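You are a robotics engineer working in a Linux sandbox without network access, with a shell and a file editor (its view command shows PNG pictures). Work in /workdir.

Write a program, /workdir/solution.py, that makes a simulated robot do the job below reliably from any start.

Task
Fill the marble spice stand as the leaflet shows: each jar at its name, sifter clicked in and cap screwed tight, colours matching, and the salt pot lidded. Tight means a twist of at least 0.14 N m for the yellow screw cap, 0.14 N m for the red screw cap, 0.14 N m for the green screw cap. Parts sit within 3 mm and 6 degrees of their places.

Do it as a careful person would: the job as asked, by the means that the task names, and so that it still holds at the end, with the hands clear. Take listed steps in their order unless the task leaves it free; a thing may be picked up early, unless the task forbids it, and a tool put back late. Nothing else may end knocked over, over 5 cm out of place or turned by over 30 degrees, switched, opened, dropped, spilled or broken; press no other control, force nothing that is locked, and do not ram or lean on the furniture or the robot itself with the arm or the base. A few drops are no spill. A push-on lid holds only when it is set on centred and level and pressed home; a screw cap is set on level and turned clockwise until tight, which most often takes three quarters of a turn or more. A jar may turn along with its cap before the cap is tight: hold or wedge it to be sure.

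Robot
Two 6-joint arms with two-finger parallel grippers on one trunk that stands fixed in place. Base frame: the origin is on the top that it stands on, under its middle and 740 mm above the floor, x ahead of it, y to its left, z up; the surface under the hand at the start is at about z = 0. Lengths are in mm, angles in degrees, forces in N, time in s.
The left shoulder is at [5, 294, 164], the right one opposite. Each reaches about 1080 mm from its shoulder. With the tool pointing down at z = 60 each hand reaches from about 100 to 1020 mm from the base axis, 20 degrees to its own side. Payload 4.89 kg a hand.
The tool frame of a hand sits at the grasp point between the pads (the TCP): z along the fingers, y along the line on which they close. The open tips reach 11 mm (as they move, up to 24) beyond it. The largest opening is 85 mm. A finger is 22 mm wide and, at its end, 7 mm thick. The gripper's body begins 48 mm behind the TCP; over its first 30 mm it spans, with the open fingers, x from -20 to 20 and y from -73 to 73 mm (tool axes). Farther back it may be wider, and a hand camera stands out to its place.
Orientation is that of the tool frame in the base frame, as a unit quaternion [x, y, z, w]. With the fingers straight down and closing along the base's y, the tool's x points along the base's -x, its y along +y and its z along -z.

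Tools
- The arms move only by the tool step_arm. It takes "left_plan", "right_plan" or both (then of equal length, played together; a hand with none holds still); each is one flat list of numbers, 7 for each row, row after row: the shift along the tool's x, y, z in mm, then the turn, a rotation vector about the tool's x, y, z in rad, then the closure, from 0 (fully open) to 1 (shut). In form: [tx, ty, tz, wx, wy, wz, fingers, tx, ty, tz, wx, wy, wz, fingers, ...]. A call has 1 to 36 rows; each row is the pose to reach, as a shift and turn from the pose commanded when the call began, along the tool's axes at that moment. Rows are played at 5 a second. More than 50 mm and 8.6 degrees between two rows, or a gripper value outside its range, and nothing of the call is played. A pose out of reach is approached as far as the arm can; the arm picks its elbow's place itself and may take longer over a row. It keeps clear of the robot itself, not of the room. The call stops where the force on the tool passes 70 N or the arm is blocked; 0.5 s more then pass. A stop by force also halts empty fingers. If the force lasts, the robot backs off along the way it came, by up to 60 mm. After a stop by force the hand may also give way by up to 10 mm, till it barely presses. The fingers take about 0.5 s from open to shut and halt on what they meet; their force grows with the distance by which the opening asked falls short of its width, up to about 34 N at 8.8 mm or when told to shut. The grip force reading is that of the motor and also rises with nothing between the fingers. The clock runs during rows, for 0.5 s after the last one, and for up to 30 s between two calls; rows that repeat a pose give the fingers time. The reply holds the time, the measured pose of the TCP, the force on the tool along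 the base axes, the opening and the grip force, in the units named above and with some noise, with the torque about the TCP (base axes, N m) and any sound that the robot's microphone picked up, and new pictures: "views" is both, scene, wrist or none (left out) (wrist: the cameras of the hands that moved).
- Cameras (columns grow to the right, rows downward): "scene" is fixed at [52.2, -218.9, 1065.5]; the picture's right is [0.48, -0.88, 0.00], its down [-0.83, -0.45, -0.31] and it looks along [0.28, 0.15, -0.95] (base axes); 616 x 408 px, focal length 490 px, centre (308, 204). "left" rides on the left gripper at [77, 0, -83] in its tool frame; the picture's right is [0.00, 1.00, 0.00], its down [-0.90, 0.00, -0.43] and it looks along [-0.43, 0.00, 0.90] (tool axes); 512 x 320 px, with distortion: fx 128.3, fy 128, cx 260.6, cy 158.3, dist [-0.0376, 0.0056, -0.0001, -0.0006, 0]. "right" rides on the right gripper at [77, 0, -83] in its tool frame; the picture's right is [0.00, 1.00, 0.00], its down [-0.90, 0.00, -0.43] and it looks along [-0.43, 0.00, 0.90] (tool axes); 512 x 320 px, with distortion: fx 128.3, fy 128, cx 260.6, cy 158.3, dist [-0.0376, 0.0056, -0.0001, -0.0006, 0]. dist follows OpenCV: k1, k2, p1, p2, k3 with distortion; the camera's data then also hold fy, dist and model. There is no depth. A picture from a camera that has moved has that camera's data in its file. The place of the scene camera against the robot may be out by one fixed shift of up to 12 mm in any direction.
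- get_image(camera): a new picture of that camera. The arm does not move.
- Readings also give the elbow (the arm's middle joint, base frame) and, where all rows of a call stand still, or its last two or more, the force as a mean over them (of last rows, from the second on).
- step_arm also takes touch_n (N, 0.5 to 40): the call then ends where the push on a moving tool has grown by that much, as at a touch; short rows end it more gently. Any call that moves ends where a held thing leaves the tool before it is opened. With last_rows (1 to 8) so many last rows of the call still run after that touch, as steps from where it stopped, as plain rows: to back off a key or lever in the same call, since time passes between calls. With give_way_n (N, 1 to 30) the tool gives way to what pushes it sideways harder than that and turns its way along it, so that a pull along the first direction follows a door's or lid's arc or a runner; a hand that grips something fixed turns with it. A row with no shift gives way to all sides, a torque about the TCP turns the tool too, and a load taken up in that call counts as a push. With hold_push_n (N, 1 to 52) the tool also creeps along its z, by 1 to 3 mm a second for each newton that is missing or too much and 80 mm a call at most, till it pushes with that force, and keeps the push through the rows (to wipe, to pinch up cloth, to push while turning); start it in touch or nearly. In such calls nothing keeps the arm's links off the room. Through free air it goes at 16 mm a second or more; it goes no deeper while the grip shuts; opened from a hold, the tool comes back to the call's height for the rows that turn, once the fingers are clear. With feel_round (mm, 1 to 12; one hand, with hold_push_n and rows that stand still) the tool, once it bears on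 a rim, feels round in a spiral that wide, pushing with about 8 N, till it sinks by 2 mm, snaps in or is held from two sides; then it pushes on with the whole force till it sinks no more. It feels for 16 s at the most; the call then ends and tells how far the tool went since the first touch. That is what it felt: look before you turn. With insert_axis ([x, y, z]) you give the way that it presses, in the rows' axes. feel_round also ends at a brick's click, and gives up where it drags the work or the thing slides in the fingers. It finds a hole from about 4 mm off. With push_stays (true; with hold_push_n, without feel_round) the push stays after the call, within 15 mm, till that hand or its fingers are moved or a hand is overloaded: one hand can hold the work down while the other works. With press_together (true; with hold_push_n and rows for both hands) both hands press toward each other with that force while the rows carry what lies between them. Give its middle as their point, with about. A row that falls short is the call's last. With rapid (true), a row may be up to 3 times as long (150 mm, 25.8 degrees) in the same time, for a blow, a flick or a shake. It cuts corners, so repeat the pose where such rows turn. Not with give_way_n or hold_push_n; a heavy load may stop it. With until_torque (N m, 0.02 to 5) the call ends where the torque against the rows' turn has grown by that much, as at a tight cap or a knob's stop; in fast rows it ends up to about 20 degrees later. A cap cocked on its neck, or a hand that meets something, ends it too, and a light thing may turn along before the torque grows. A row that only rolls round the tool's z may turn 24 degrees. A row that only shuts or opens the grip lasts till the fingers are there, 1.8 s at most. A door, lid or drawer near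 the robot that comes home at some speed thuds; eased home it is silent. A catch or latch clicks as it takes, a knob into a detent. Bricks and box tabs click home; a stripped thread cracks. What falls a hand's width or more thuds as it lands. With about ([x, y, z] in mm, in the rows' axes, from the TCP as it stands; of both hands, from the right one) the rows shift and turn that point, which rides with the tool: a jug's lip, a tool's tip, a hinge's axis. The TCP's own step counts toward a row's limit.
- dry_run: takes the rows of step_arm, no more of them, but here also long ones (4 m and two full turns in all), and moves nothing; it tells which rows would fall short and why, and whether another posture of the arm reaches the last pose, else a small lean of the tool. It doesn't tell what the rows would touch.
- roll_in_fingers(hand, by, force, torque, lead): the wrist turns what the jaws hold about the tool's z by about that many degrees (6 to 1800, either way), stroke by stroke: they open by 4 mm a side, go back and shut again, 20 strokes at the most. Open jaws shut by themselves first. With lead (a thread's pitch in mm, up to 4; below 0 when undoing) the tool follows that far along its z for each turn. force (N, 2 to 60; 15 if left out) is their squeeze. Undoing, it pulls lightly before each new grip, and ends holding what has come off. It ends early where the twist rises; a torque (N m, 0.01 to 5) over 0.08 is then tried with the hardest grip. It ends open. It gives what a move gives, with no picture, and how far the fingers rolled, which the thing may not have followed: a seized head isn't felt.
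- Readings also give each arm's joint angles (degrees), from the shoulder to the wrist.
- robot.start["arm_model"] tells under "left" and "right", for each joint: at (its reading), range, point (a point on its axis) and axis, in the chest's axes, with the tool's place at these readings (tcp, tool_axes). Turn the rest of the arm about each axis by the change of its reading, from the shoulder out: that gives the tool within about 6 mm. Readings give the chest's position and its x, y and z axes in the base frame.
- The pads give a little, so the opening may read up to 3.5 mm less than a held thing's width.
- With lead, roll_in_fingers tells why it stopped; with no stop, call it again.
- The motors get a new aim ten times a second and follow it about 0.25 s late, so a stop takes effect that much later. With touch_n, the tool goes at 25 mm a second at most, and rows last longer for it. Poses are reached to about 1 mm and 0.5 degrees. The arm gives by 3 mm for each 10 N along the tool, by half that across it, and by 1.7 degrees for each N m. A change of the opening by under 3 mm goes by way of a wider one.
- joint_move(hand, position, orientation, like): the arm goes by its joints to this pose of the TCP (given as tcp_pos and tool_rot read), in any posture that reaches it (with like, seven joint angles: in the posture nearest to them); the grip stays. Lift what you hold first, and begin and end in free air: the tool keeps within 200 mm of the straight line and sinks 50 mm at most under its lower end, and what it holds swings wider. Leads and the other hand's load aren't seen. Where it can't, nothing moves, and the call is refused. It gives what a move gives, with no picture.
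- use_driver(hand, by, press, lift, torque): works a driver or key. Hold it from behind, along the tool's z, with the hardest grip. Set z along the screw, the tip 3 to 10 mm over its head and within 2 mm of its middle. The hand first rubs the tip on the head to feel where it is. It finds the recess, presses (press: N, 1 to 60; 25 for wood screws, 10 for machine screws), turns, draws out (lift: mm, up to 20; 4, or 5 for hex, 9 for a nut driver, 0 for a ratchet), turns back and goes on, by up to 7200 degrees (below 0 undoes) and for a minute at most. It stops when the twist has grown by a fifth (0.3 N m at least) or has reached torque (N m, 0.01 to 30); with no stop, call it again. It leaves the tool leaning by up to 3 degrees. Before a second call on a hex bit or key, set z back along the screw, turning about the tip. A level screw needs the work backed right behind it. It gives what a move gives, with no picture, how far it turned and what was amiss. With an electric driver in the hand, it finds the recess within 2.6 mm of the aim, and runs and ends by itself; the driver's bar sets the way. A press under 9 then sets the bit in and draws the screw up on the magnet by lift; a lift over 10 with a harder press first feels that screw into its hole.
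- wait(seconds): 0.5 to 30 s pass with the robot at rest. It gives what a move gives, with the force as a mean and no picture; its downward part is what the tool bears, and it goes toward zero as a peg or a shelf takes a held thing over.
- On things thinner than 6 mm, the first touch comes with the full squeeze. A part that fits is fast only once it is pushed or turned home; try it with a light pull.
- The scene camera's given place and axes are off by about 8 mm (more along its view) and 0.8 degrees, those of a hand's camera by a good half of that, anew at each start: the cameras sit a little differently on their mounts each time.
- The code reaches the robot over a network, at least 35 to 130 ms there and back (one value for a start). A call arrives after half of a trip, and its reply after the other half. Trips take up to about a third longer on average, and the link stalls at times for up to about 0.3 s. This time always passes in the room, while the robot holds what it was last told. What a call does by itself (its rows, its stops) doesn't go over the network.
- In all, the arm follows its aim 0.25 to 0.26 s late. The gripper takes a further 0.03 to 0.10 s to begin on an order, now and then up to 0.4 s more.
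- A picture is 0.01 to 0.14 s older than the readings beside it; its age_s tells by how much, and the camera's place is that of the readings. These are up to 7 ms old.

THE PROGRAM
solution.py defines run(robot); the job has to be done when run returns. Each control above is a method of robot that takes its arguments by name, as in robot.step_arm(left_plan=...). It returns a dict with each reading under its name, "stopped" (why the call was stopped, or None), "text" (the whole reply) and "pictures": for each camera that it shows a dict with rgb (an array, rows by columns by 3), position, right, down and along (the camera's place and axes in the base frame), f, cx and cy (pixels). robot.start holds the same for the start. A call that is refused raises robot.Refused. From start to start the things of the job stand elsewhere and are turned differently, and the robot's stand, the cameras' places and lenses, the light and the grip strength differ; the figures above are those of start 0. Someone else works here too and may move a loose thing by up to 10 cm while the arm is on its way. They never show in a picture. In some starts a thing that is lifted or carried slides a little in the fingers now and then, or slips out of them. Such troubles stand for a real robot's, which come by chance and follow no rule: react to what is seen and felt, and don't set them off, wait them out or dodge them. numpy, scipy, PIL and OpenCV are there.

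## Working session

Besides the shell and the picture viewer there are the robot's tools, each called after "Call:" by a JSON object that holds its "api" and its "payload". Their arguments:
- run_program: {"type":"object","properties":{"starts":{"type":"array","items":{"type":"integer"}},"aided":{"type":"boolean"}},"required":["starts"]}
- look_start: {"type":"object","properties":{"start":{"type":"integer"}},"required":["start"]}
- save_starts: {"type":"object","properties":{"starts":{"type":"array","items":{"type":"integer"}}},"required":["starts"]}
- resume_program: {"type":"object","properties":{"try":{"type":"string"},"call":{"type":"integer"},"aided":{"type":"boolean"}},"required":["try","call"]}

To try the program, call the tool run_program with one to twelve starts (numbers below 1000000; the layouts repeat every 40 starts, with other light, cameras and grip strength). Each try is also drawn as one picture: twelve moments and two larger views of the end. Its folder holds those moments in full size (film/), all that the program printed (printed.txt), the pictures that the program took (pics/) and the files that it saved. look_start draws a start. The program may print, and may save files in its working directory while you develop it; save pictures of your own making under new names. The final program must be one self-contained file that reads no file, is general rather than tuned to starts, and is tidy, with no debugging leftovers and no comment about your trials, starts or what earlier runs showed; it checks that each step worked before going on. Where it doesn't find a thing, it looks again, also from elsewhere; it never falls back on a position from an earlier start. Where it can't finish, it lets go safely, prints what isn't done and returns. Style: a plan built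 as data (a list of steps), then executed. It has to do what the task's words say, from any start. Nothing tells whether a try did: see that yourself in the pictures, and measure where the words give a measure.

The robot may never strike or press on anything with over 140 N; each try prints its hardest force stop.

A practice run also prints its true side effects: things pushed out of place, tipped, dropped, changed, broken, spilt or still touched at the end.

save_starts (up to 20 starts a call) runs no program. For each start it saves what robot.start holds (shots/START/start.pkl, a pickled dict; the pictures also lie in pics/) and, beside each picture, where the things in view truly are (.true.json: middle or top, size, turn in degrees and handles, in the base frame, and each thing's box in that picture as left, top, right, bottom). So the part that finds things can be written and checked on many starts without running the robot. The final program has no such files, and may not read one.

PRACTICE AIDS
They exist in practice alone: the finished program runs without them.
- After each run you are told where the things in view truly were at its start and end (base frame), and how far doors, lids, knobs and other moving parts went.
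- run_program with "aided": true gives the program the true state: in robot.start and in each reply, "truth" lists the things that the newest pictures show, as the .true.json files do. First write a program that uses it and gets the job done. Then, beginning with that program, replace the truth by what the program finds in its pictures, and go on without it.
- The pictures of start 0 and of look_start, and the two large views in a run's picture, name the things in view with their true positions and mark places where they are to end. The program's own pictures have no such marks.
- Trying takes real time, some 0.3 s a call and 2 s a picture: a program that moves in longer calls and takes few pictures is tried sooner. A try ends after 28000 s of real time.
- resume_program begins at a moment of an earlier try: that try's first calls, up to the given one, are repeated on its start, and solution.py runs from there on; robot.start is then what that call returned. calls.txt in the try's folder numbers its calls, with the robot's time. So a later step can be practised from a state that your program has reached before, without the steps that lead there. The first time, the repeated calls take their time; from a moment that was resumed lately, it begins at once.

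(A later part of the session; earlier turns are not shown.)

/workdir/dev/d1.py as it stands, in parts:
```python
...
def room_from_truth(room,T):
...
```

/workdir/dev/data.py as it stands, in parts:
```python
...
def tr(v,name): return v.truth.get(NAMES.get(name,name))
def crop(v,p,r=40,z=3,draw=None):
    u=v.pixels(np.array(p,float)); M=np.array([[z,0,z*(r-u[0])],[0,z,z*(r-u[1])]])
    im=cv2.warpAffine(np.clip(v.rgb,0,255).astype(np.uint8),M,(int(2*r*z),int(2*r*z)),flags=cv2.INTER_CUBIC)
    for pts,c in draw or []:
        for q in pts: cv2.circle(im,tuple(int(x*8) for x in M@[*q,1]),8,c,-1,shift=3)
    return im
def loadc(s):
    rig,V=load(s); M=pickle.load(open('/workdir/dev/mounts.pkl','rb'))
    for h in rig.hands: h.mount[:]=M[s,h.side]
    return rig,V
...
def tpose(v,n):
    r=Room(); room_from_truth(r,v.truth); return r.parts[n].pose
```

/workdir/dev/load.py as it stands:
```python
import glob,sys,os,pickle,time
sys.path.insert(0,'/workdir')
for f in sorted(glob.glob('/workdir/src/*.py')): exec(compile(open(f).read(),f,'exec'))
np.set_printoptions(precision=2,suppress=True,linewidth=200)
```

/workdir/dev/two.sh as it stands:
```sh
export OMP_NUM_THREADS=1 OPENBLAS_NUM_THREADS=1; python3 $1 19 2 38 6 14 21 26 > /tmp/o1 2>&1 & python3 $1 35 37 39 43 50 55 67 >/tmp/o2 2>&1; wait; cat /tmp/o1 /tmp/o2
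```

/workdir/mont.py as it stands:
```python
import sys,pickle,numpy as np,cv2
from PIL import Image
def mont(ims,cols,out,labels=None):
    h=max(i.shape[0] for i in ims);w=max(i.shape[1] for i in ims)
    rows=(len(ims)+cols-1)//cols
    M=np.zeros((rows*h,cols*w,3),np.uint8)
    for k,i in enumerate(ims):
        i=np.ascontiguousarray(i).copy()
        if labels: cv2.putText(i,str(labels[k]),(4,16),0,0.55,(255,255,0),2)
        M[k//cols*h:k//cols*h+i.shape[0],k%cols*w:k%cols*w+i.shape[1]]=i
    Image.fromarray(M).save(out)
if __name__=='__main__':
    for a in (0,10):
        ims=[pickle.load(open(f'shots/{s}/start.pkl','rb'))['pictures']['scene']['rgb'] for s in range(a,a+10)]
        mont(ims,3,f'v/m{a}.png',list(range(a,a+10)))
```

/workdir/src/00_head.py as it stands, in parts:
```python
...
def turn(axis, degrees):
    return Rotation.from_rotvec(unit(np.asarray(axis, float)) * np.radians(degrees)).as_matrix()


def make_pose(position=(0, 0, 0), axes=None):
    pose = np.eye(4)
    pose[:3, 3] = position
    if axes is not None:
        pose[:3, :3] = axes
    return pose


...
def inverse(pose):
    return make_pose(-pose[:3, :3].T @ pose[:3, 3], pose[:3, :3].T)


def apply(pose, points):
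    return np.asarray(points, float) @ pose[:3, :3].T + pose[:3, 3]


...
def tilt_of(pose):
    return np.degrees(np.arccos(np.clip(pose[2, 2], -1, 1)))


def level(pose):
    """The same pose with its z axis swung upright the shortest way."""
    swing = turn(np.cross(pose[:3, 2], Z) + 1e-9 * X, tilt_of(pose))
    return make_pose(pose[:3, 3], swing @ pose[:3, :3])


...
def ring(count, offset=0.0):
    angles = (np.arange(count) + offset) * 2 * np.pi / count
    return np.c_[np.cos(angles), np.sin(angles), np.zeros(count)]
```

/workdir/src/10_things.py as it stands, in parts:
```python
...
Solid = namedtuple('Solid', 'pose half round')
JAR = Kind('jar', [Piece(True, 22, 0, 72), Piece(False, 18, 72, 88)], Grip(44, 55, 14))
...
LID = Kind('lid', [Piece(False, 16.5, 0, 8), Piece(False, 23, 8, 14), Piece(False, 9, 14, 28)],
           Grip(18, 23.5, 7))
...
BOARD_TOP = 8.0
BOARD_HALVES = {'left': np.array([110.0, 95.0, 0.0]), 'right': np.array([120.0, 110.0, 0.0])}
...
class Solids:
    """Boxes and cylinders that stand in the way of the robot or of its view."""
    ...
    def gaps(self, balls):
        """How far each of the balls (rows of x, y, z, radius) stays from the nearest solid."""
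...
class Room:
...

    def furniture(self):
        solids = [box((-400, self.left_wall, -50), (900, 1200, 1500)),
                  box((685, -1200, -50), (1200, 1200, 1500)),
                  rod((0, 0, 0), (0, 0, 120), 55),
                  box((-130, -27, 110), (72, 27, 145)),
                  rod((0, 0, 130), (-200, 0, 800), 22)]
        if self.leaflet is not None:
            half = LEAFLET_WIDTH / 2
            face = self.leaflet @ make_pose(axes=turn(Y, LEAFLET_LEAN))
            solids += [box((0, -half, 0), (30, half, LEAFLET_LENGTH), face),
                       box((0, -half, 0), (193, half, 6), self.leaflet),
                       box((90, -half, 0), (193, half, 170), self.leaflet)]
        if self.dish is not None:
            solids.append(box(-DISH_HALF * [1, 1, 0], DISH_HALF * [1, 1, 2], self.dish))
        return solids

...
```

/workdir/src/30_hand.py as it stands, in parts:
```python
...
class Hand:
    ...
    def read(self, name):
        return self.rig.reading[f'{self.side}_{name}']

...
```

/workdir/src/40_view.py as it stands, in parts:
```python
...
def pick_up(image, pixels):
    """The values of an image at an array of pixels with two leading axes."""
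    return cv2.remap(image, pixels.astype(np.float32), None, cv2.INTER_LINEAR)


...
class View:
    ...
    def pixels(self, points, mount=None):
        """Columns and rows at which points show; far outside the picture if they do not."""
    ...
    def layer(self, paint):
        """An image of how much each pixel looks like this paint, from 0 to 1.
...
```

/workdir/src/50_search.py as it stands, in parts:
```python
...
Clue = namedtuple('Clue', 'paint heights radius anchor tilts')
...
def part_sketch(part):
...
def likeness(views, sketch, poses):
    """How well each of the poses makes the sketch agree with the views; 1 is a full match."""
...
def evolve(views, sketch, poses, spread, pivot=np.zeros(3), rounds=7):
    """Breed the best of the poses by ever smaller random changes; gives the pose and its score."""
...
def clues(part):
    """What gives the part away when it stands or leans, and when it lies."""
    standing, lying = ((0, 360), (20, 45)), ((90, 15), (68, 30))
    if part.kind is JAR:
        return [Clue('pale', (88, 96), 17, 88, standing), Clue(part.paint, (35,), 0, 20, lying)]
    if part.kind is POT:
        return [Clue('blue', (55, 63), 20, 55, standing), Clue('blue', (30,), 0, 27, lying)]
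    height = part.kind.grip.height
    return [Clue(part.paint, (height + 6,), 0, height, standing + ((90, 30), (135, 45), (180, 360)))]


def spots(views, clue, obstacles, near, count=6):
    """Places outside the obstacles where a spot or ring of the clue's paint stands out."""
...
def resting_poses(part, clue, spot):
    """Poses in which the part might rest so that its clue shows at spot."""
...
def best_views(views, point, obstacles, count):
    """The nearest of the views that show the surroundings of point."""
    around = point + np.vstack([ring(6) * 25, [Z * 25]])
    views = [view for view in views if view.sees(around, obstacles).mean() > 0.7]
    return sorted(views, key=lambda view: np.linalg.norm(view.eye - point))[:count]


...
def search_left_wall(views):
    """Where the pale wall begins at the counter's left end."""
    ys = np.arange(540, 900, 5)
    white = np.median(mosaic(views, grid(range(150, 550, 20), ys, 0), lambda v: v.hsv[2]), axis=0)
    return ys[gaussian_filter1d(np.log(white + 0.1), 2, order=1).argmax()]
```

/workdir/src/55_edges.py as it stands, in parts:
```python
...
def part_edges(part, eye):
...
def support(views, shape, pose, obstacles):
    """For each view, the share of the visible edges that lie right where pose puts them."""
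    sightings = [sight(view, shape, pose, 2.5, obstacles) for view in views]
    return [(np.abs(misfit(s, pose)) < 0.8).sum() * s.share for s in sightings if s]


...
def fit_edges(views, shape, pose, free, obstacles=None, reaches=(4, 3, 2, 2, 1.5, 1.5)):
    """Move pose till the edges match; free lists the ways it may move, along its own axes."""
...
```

```bash
cd /workdir && python3 - <<'E'
p='src/10_things.py'; s=open(p).read()
s=s.replace("""    def furniture(self):
""","""    def beside_boards(self, points):
        \"\"\"How far points lie outside the boards, seen from above; below zero on a board.\"\"\"
        slabs = [Solid(pose, BOARD_HALVES[side] + Z * 1e3, False)
                 for side, pose in self.boards.items()]
        return Solids(slabs).gaps(np.c_[points, np.zeros(len(points))])

    def ground(self, points, margin=0.0):
        return np.where(self.beside_boards(points) < margin, BOARD_TOP, 0.0)

    def furniture(self):
""")
open(p,'w').write(s)
p='src/50_search.py'; s=open(p).read()
s=s.replace("""    height = part.kind.grip.height
    return [Clue(part.paint, (height + 6,), 0, height, standing + ((90, 30), (135, 45), (180, 360)))]""","""    height = part.kind.grip.height
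    return [Clue(part.paint, (height + 6,), 0, height, standing)]""")
open(p,'w').write(s)
E
cat > src/60_find.py <<'E'
# --------------------------------------------------------------------------------- finding things

Match = namedtuple('Match', 'score part pose flat')


def measure(views, room, part, guess):
    """The part's exact pose near guess: flat on counter or board if that fits, else as it is."""
    obstacles, shape = room.obstacles([part]), partial(part_edges, part)
    top = Z * part.kind.pieces[-1 if part.kind is not LID else 1].top

    def fit(pose, flat, reaches):
        pose = fit_edges(views, shape, pose, (0, 1, 5) if flat else range(6), obstacles, reaches)
        return Match(np.mean(support(views, shape, pose, obstacles) or [0]), part, pose, flat)

    best = fit(guess, False, (4, 3, 2, 2, 1.5, 1.5))
    if tilt_of(best.pose) < 45:
        place, axes = apply(best.pose, top) * [1, 1, 0], level(best.pose)[:3, :3]
        flat = max(fit(make_pose(place + Z * z, axes), True, (3, 2, 1.5)) for z in (0, BOARD_TOP))
        best = max(best, fit(flat.pose, False, (2, 2, 1.5, 1.5)))
        on_edge = -1 < room.beside_boards(place[None])[0] < part.kind.pieces[0].radius - 3
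        if flat.score > best.score - (0.0 if on_edge else 0.12) or tilt_of(best.pose) < 4:
            best = flat
    alike = likeness(views, part_sketch(part), best.pose[None])[0]
    return best._replace(score=best.score * alike)


def candidates(views, room, part, near=None):
    """Matches for the part wherever one of its clues shows."""
    obstacles, sketch, matches = room.obstacles([part]), part_sketch(part), []
    for clue in clues(part):
        for spot in spots(views, clue, obstacles, near):
            shown = best_views(views, spot, obstacles, 5)
            if len(shown) >= 2:
                pose, score = evolve(shown, sketch, resting_poses(part, clue, spot),
                                     (4, 4, 4, 8, 8, 8), Z * clue.anchor)
                if score > 0.35:
                    matches.append(measure(shown, room, part, pose))
    return matches


E
sed -i 's/flat = max(fit(make_pose(place + Z \* z, axes), True, (3, 2, 1.5)) for z in (0, BOARD_TOP))/flat = best_of(fit(make_pose(place + Z * z, axes), True, (3, 2, 1.5)) for z in (0, BOARD_TOP))/; s/best = max(best, fit(flat.pose, False, (2, 2, 1.5, 1.5)))/best = best_of([best, fit(flat.pose, False, (2, 2, 1.5, 1.5))])/' src/60_find.py
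python3 - <<'E'
p='/workdir/src/60_find.py'; s=open(p).read()
s=s.replace('''def measure(views''','''def best_of(matches):
    return max(matches, key=lambda match: match.score, default=None)


def measure(views''',1)
open(p,'w').write(s)
E
cat >> dev/data.py <<'E'
def setup(s):
    rig,V=loadc(s); W=[v for v in V if v.tag=='survey']; room=rig.room; T=V[-1].truth
    room_from_truth(room,T); room.left_wall=search_left_wall(W)
    room.boards={side:make_pose((*T[n]['centre'][:2],0),turn(Z,T[n]['yaw']+90)) for side,n in (('left','beige jar board'),('right','grey cap board'))}
    return rig,V,W
E
cat > /tmp/a.py <<'E'
exec(open('dev/data.py').read())
SS=[int(a) for a in sys.argv[1:]]
for s in SS:
    rig,V,W=setup(s); room=rig.room; o=[]; t0=time.time()
    for n,p in room.parts.items():
        C=[v for v in V if v.tag==n]
        if len(C)<2: o.append(n+' noviews'); continue
        room_from_truth(room,C[-1].truth); tp=p.pose.copy(); mid=p.middle
        M=candidates(C,room,p,near=mid)
        e=[np.linalg.norm(apply(m.pose,Z*p.height/2)-mid) for m in M]
        good=best_of([m for m,d in zip(M,e) if d<20]); bad=[m.score for m,d in zip(M,e) if d>=20]
        if good:
            oth=''
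            if p.kind is JAR: oth='(%.2f)'%(max(likeness(C,part_sketch(q),good.pose[None])[0] for q in room.parts.values() if q.kind is JAR and q is not p)/likeness(C,part_sketch(p),good.pose[None])[0])
            o.append(f'{n[:3]}{p.kind.name[0]} {good.score:.2f}/{max(bad+[0]):.2f}{oth} d{np.linalg.norm(apply(good.pose,Z*p.height/2)-mid):.0f} '+(f't{tilt_of(good.pose):.0f}/{tilt_of(tp):.0f}' if tilt_of(tp)>1 or not good.flat else ''))
        else: o.append(f'{n} MISSING {max(bad+[0]):.2f}')
    print(s,'|'.join(o),round(time.time()-t0),flush=True)
E
sh dev/two.sh /tmp/a.py
```

```text
19 turj 0.86/0.38(0.54) d1 |papj 0.92/0.32(0.54) d0 |parj 0.65/0.40(0.54) d0 |yels 0.64/0.00 d0 |reds 0.65/0.00 d1 |gres 0.67/0.00 d0 |yelc 0.80/0.00 d0 |redc 0.84/0.00 d0 |grec 0.89/0.00 d0 |salp 0.58/0.07 d1 |sall 0.89/0.00 d0  14
2 turj 0.87/0.00(0.56) d0 |papj 0.73/0.14(0.49) d2 t10/12|parj 0.83/0.04(0.57) d0 |yels 0.61/0.00 d1 |reds 0.73/0.00 d1 |gres 0.88/0.00 d0 |yelc 0.85/0.11 d1 t13/13|redc 0.85/0.00 d0 |grec 0.90/0.00 d0 |salp 0.57/0.00 d1 |sall 0.97/0.00 d0  11
38 turj 0.77/0.22(0.56) d1 |papj 1.01/0.13(0.53) d1 t75/74|parj 0.85/0.00(0.59) d0 |yels 0.70/0.00 d1 |reds 0.83/0.00 d0 |gres 0.84/0.00 d1 |yelc 0.84/0.00 d0 |redc 0.88/0.00 d1 |grec 0.88/0.00 d1 |salp 0.75/0.00 d1 |sall 0.89/0.00 d0  11
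6 turj 0.91/0.07(0.53) d1 t91/90|papj 0.94/0.24(0.55) d0 |parj 0.82/0.16(0.58) d1 |yels 0.58/0.00 d1 |reds 0.78/0.00 d0 t29/29|gres 0.64/0.00 d1 t30/35|yelc 0.79/0.00 d0 |redc 0.82/0.00 d1 |grec 0.92/0.00 d1 |salp 0.74/0.00 d1 t18/18|sall 0.96/0.00 d0  12
14 turj 0.85/0.14(0.55) d0 |papj 1.01/0.17(0.53) d1 t90/90|parj 0.85/0.23(0.59) d1 |yels 0.68/0.00 d0 |reds 0.68/0.00 d1 |gres 0.78/0.00 d1 |yelc 0.72/0.00 d0 |redc 0.79/0.00 d0 |grec 0.87/0.00 d0 |salp 0.81/0.00 d1 |sall 0.76/0.00 d1  9
21 turj 0.85/0.14(0.54) d0 |papj 0.88/0.18(0.57) d1 |parj 0.94/0.04(0.53) d1 t91/90|yels 0.41/0.00 d0 |reds 0.58/0.00 d0 |gres 0.55/0.00 d1 t23/24|yelc 0.57/0.00 d3 t4/0|redc 0.68/0.00 d0 |grec 0.73/0.00 d1 |salp 0.78/0.12 d1 t17/17|sall 0.79/0.00 d1  11
26 turj 0.84/0.12(0.53) d0 |papj 1.00/0.11(0.52) d1 t90/90|parj 0.84/0.01(0.55) d0 |yels 0.63/0.00 d0 |reds 0.79/0.00 d1 |gres 0.84/0.00 d1 |yelc 0.71/0.00 d2 t16/17|redc 0.88/0.00 d0 |grec 0.87/0.00 d1 |salp 0.60/0.09 d1 |sall 0.21/0.35 d1  11
35 turj 0.91/0.06(0.54) d1 t90/90|papj 0.92/0.23(0.54) d0 |parj 0.75/0.00(0.56) d1 |yels 0.62/0.00 d1 |reds 0.82/0.00 d0 |gres 0.82/0.00 d0 |yelc 0.74/0.00 d1 |redc 0.84/0.00 d1 |grec 0.88/0.00 d1 |salp 0.56/0.01 d1 |sall 0.94/0.00 d0  11
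37 turj 0.72/0.16(0.53) d0 |papj 1.02/0.03(0.53) d1 t90/90|parj 0.74/0.24(0.59) d0 |yels 0.55/0.00 d0 |reds 0.74/0.00 d1 |gres 0.74/0.00 d0 |yelc 0.83/0.00 d1 t13/14|redc 0.82/0.00 d0 |grec 0.86/0.00 d1 |salp 0.63/0.00 d1 |sall 0.96/0.00 d0  12
39 turj 0.75/0.22(0.54) d0 |papj 0.90/0.26(0.53) d0 |parj 0.62/0.08(0.53) d1 t90/90|yels 0.77/0.00 d0 |reds 0.79/0.00 d1 |gres 0.80/0.00 d0 |yelc 0.82/0.00 d0 |redc 0.86/0.00 d1 |grec 0.92/0.00 d1 |salp 0.63/0.06 d1 |sall 0.92/0.00 d0  12
43 turj 0.75/0.08(0.55) d0 |papj 0.85/0.21(0.55) d0 |parj 0.84/0.10(0.60) d0 |yels 0.72/0.00 d0 |reds 0.82/0.00 d1 |gres 0.77/0.00 d0 |yellow cap MISSING 0.42|redc 0.85/0.00 d0 |grec 0.88/0.00 d1 |salp 0.83/0.00 d1 |sall 0.85/0.00 d0  10
50 turj 0.83/0.15(0.53) d0 |papj 0.87/0.31(0.55) d0 |parj 0.82/0.05(0.58) d0 |yels 0.81/0.00 d0 |reds 0.72/0.00 d0 t21/21|gres 0.85/0.00 d0 |yelc 0.86/0.00 d0 |redc 0.84/0.00 d1 |grec 0.86/0.00 d0 |salp 0.56/0.07 d1 |sall 0.92/0.00 d0  11
55 turj 0.85/0.00(0.53) d1 |papj 0.94/0.12(0.54) d1 |parj 0.73/0.07(0.58) d1 |yels 0.68/0.00 d1 |reds 0.62/0.00 d4 t24/25|gres 0.85/0.00 d0 |yelc 0.68/0.00 d2 t15/15|redc 0.90/0.00 d0 |grec 0.92/0.00 d1 |salp 0.67/0.08 d1 |sall 0.92/0.00 d0  9
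67 turj 0.61/0.19(0.50) d0 |papj 0.75/0.21(0.54) d1 |parj 0.71/0.42(0.62) d0 |yels 0.86/0.00 d0 |reds 0.25/0.00 d15 |gres 0.82/0.00 d1 |yelc 0.67/0.00 d0 |redc 0.80/0.00 d0 |grec 0.73/0.00 d0 |salp 0.46/0.00 d1 |sall 0.31/0.00 d6 t50/0 11
```

```bash
cd /workdir && cat > /tmp/b.py <<'E'
exec(open('dev/data.py').read())
ims=[];L=[]
for s,n in ((67,'red sifter'),(67,'salt pot lid'),(21,'yellow cap'),(21,'yellow sifter'),(67,'salt pot')):
    rig,V,W=setup(s); C=[v for v in V if v.tag==n]
    print(s,n,[tr(v,n)['centre'] for v in [W[-1]]+C])
    for v in C:
        P=tpose(v,n); p=rig.room.parts[n]; E=part_edges(p,apply(inverse(P),v.eye))
        ims.append(crop(v,tr(v,n)['centre'],30,3.5)); L.append(f'{s} {n}')
mont(ims,6,'v/c.png',L)
E
python3 /tmp/b.py
```

```text
67 red sifter [[154.0, -362.0, 5.0], [154.0, -362.0, 5.0], [154.0, -362.0, 5.0]]
67 salt pot lid [[443.0, -314.0, 22.0], [443.0, -314.0, 22.0], [443.0, -314.0, 22.0], [443.0, -314.0, 22.0]]
21 yellow cap [[298.0, -447.0, 18.0], [298.0, -447.0, 18.0], [298.0, -447.0, 18.0], [298.0, -447.0, 18.0]]
21 yellow sifter [[267.0, -349.0, 13.0], [267.0, -349.0, 13.0], [267.0, -349.0, 13.0], [267.0, -349.0, 13.0]]
67 salt pot [[373.0, 236.0, 36.0], [373.0, 236.0, 36.0], [373.0, 236.0, 36.0], [373.0, 236.0, 36.0]]
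```

View /workdir/v/c.png

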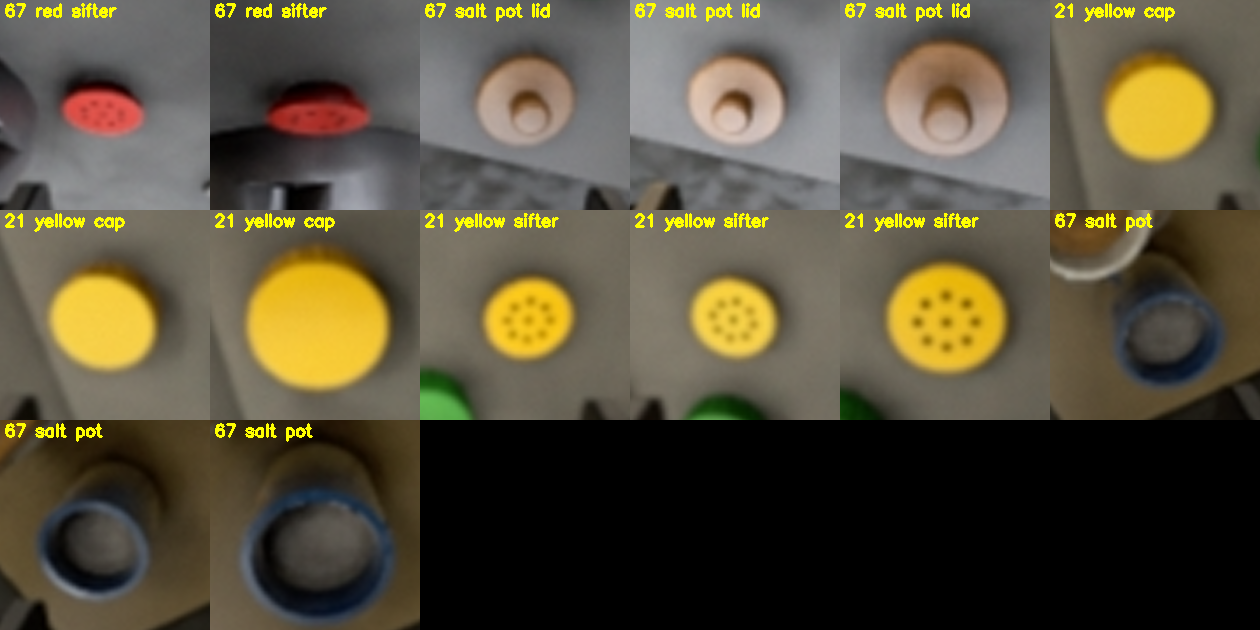

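```bash
cd /workdir && cat > /tmp/b.py <<'E'
exec(open('dev/data.py').read())
for s in (67,21,14,19,50):
  for n in ('salt pot lid','yellow sifter'):
    rig,V,W=setup(s); C=[v for v in V if v.tag==n]; p=rig.room.parts[n]
    for v in C[::2]:
        P=tpose(v,n); pts=apply(P,ring(16)*(19 if 'lid' in n else 14)+Z*(14 if 'lid' in n else 10)); px=v.pixels(pts)[None]
        h,sa,va=[pick_up(a,px)[0] for a in v.hsv]
        print(s,n,'hue',np.percentile(h,[0,50,100]),'sat',np.percentile(sa,[0,50,100]),'val',np.median(va).round(2),'layer',pick_up(v.layer(p.paint),px).mean().round(2), 'like',likeness([v],part_sketch(p),P[None]), 'sup',support([v],partial(part_edges,p),P,None))
    m=measure(C,rig.room,p,P); print('   ',m.score,m.flat,tilt_of(m.pose),support(C,partial(part_edges,p),m.pose,None))
E
python3 /tmp/b.py
```

```text
67 salt pot lid hue [ 7.7  21.44 25.83] sat [0.09 0.21 0.36] val 1.76 layer 0.61 like [0.62] sup [np.float64(1.0)]
67 salt pot lid hue [ 0.18 17.92 26.53] sat [0.07 0.19 0.45] val 1.71 layer 0.53 like [0.54] sup [np.float64(0.9615384615384616)]
    0.5400026980613809 True 0.0 [np.float64(0.9622641509433962), np.float64(0.9433962264150944), np.float64(0.9423076923076924)]
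67 yellow sifter hue [47.82 48.61 49.07] sat [0.59 0.66 0.76] val 2.91 layer 1.0 like [0.83] sup [np.float64(1.0)]
67 yellow sifter hue [43.88 46.03 48.18] sat [0.4  0.61 0.79] val 2.94 layer 1.0 like [0.84] sup [np.float64(1.0)]
    0.8484729425138521 True 8.537736462515939e-07 [np.float64(1.0), np.float64(0.9807692307692308), np.float64(1.0)]
21 salt pot lid hue [26.36 28.3  29.05] sat [0.44 0.49 0.55] val 1.82 layer 1.0 like [0.8] sup [np.float64(1.0)]
21 salt pot lid hue [26.11 28.75 29.88] sat [0.45 0.51 0.58] val 1.77 layer 1.0 like [0.76] sup [np.float64(0.9230769230769231)]
    0.8024388245074333 True 1.4787793334710982e-06 [np.float64(1.0), np.float64(1.0), np.float64(0.9615384615384616)]
21 yellow sifter hue [49.18 49.51 49.91] sat [0.77 0.83 0.9 ] val 2.35 layer 1.0 like [0.4] sup [np.float64(1.0)]
21 yellow sifter hue [48.4  49.4  50.27] sat [0.72 0.84 0.95] val 2.38 layer 1.0 like [0.35] sup [np.float64(0.92)]
    0.40514832972756293 True 8.537736462515939e-07 [np.float64(1.0), np.float64(1.0), np.float64(0.98)]
14 salt pot lid hue [28.04 28.98 29.97] sat [0.48 0.53 0.56] val 1.97 layer 1.0 like [0.71] sup [np.float64(0.8867924528301886)]
14 salt pot lid hue [27.68 28.79 29.76] sat [0.5  0.54 0.58] val 1.99 layer 1.0 like [0.67] sup [np.float64(0.7450980392156863)]
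    0.7618011223933477 True 1.2074182697257333e-06 [np.float64(1.0), np.float64(0.9056603773584906), np.float64(1.0)]
14 yellow sifter hue [46.63 47.75 48.48] sat [0.88 0.92 0.93] val 2.81 layer 1.0 like [0.52] sup [np.float64(1.0)]
14 yellow sifter hue [43.95 45.44 47.5 ] sat [0.51 0.59 0.7 ] val 2.61 layer 1.0 like [0.83] sup [np.float64(0.8709677419354839)]
    0.6627805742503489 True 0.0 [np.float64(1.0), np.float64(1.0), np.float64(0.9193548387096774)]
19 salt pot lid hue [27.13 28.25 28.92] sat [0.51 0.53 0.54] val 1.99 layer 1.0 like [0.92] sup [np.float64(0.9622641509433962)]
19 salt pot lid hue [27.48 28.52 29.24] sat [0.52 0.54 0.57] val 1.86 layer 1.0 like [0.92] sup [np.float64(0.8235294117647058)]
    0.8603979443891641 True 0.0 [np.float64(0.9622641509433962), np.float64(0.9622641509433962), np.float64(0.8627450980392157)]
19 yellow sifter hue [44.9  45.74 46.66] sat [0.67 0.73 0.8 ] val 3.03 layer 1.0 like [0.65] sup [np.float64(0.9811320754716981)]
19 yellow sifter hue [44.59 45.31 47.02] sat [0.89 0.94 0.96] val 2.77 layer 1.0 like [0.64] sup [np.float64(0.9607843137254902)]
    0.6209635034377685 True 1.2074182697257333e-06 [np.float64(0.9622641509433962), np.float64(1.0), np.float64(0.9803921568627451)]
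50 salt pot lid hue [23.09 25.95 28.85] sat [0.32 0.36 0.46] val 1.73 layer 1.0 like [0.92] sup [np.float64(1.0)]
50 salt pot lid hue [21.54 25.   29.23] sat [0.3  0.38 0.52] val 1.89 layer 1.0 like [0.87] sup [np.float64(1.0)]
    0.9233229317238043 True 8.537736462515939e-07 [np.float64(1.0), np.float64(1.0), np.float64(1.0)]
50 yellow sifter hue [53.98 54.76 55.45] sat [0.56 0.6  0.64] val 2.4 layer 1.0 like [0.72] sup [np.float64(1.0)]
50 yellow sifter hue [50.29 51.26 52.45] sat [0.51 0.65 0.72] val 2.48 layer 1.0 like [0.75] sup [np.float64(1.0)]
    0.8125082498316886 True 0.0 [np.float64(1.0), np.float64(1.0), np.float64(1.0)]
```

```bash
cd /workdir && ls runs; cat runs/008*/printed.txt | tail -30 | cut -c1-700; tail -12 runs/008*/calls.txt | cut -c1-250
```

```text
002_start1
004_start0
005_start0
006_start0
007_start0
008_start0
009_start0
010_start27
011_start19
011_start2
011_start38
011_start6
012_start2
013_start14
013_start21
013_start26
013_start35
013_start37
013_start39
013_start43
013_start50
013_start55
013_start67
heard: snap   |stopped in row 8 (right hand): the force on the tool changed by as much as was asked; the commanded pose now lies on the row's line, as far along as the tool got
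  STOP None
push8 t 53.4 right [336.6 -24.5 129.1] err [0. 0. 0.] [0. 0. 0.] F [-1.6, -1.3, 7.8] w 0.0 23.9

  STOP None
push15 t 55.4 right [336.6 -24.4 128.9] err [0. 0. 0.] [0. 0. 0.] F [-1.6, -1.1, 14.0] w 0.0 23.2

  STOP None
push25 t 57.3 right [336.6 -24.1 128.7] err [0. 0. 0.] [0. 0. 0.] F [-1.8, -2.5, 24.8] w 0.0 23.2

  STOP None
push35 t 59.4 right [336.8 -23.9 128.5] err [0. 0. 0.] [0. 0. 0.] F [-4.0, -4.0, 34.8] w 0.0 23.6

([337.0, -26.0, 100.0], 103.0, 0, [95.0, 105.0])
red screw cap t 72.7 right [ 364.7 -301.3   38. ] err [ 0.   0.  -0.1] [0.   0.11 0.  ] F [0.0, 0.7, -0.4] w 43.8 33.7

 off [  0.2   0.1 -19.8] ([362.0, -299.0, 170.0], 111.0, 1, [160.0, 180.0])
  STOP stopped in row 10 (right hand): the force on the tool changed by as much as was asked; the commanded pose now lies on the row's line, as far along as the tool got
cap on t 81.3 right [337.2 -25.5 125. ] err [0. 0. 0.] [0. 0. 0.] F [0.4, 0.6, 0.3] w 43.8 33.7
stopped in row 10 (right hand): the force on the tool changed by as much as was asked; the commanded pose now lies on the row's line, as far along as the tool got
([338.0, -26.0, 105.0], 111.0, 1, [94.0, 115.0])
roll t 129.2 right [335.4 -27.1 121.5] err [0. 0. 0.] [0. 0. 0.] F [0.3, -0.4, 0.4] w 64.6 0.1
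fingers rolled: 530.0   |strokes: 6   |stopped: the twist at the wrist rose to the torque asked for
['left_mean force', 'right_mean force', 'fingers rolled', 'strokes']
([336.0, -27.0, 100.0], -68.0, 0, [90.0, 110.0]) ([336.0, -27.0, 58.0], -90.0, 0, [14.0, 102.0]) ([336.0, -64.0, 20.0], -90.0, 0, [0.0, 40.0])
roll t 141.8 right [335.7 -27.1 122.4] err [0. 0. 0.] [0. 0. 0.] F [0.3, -0.7, 0.5] w 65.7 0.0
fingers rolled: 2.0   |strokes: 2   |stopped: the twist at the wrist rose to the torque asked for
['left_mean force', 'right_mean force', 'fingers rolled', 'strokes']
([336.0, -27.0, 100.0], -69.0, 0, [90.0, 110.0]) ([336.0, -27.0, 58.0], -90.0, 0, [14.0, 102.0]) ([336.0, -64.0, 20.0], -90.0, 0, [0.0, 40.0])
real 201.10760283470154
72 78.7 s step_arm
73 78.8 s get_image
74 81.3 s step_arm
75 81.4 s get_image
76 129.2 s roll_in_fingers
77 129.3 s get_image
78 141.8 s roll_in_fingers
79 141.8 s get_image
80 143.0 s step_arm
81 144.4 s step_arm
82 144.4 s get_image
83 147.0 s step_arm
```

```bash
cd /workdir && ls v; python3 - <<'E'
import cv2
im=cv2.imread('start0/pics/000_scene.png'); print(im.shape)
E
ls runs/008*/ runs/008*/film
```

```text
a.png
b.png
c.png
m0.png
m10.png
m20.png
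m30.png
map.png
mos.png
(408, 616, 3)
runs/008_start0/:
calls.txt
film
film.png
pics
printed.txt
shots.pkl
solution.py

runs/008_start0/film:
00_0s.png
01_12s.png
02_17s.png
03_28s.png
04_34s.png
05_45s.png
06_51s.png
07_64s.png
08_69s.png
09_81s.png
10_129s.png
11_147s.png
```

```bash
cd /workdir && ls runs/005_start0 runs/006_start0 runs/004_start0 runs/004_start0/pics | head -40; python3 - <<'E'
import cv2,glob
im=cv2.imread('shots/1/pics/'+[f.split('/')[-1] for f in glob.glob('shots/1/pics/*scene.png')][0])
cv2.imwrite('v/c.png',cv2.resize(im[0:230,200:520],None,fx=3.5,fy=3.5,interpolation=cv2.INTER_CUBIC))
E
```

```text
runs/004_start0:
calls.txt
film
film.png
pics
printed.txt
solution.py

runs/004_start0/pics:
000_left.json
000_left.png
000_right.json
000_right.png
000_scene.json
000_scene.png
002_left.json
002_left.png
003_left.json
003_left.png
004_left.json
004_left.png
006_left.json
006_left.png
007_left.json
007_left.png
008_left.json
008_left.png
011_left.json
011_left.png
013_left.json
013_left.png
014_left.json
014_left.png
016_right.json
016_right.png
017_right.json
017_right.png
018_right.json
018_right.png
```

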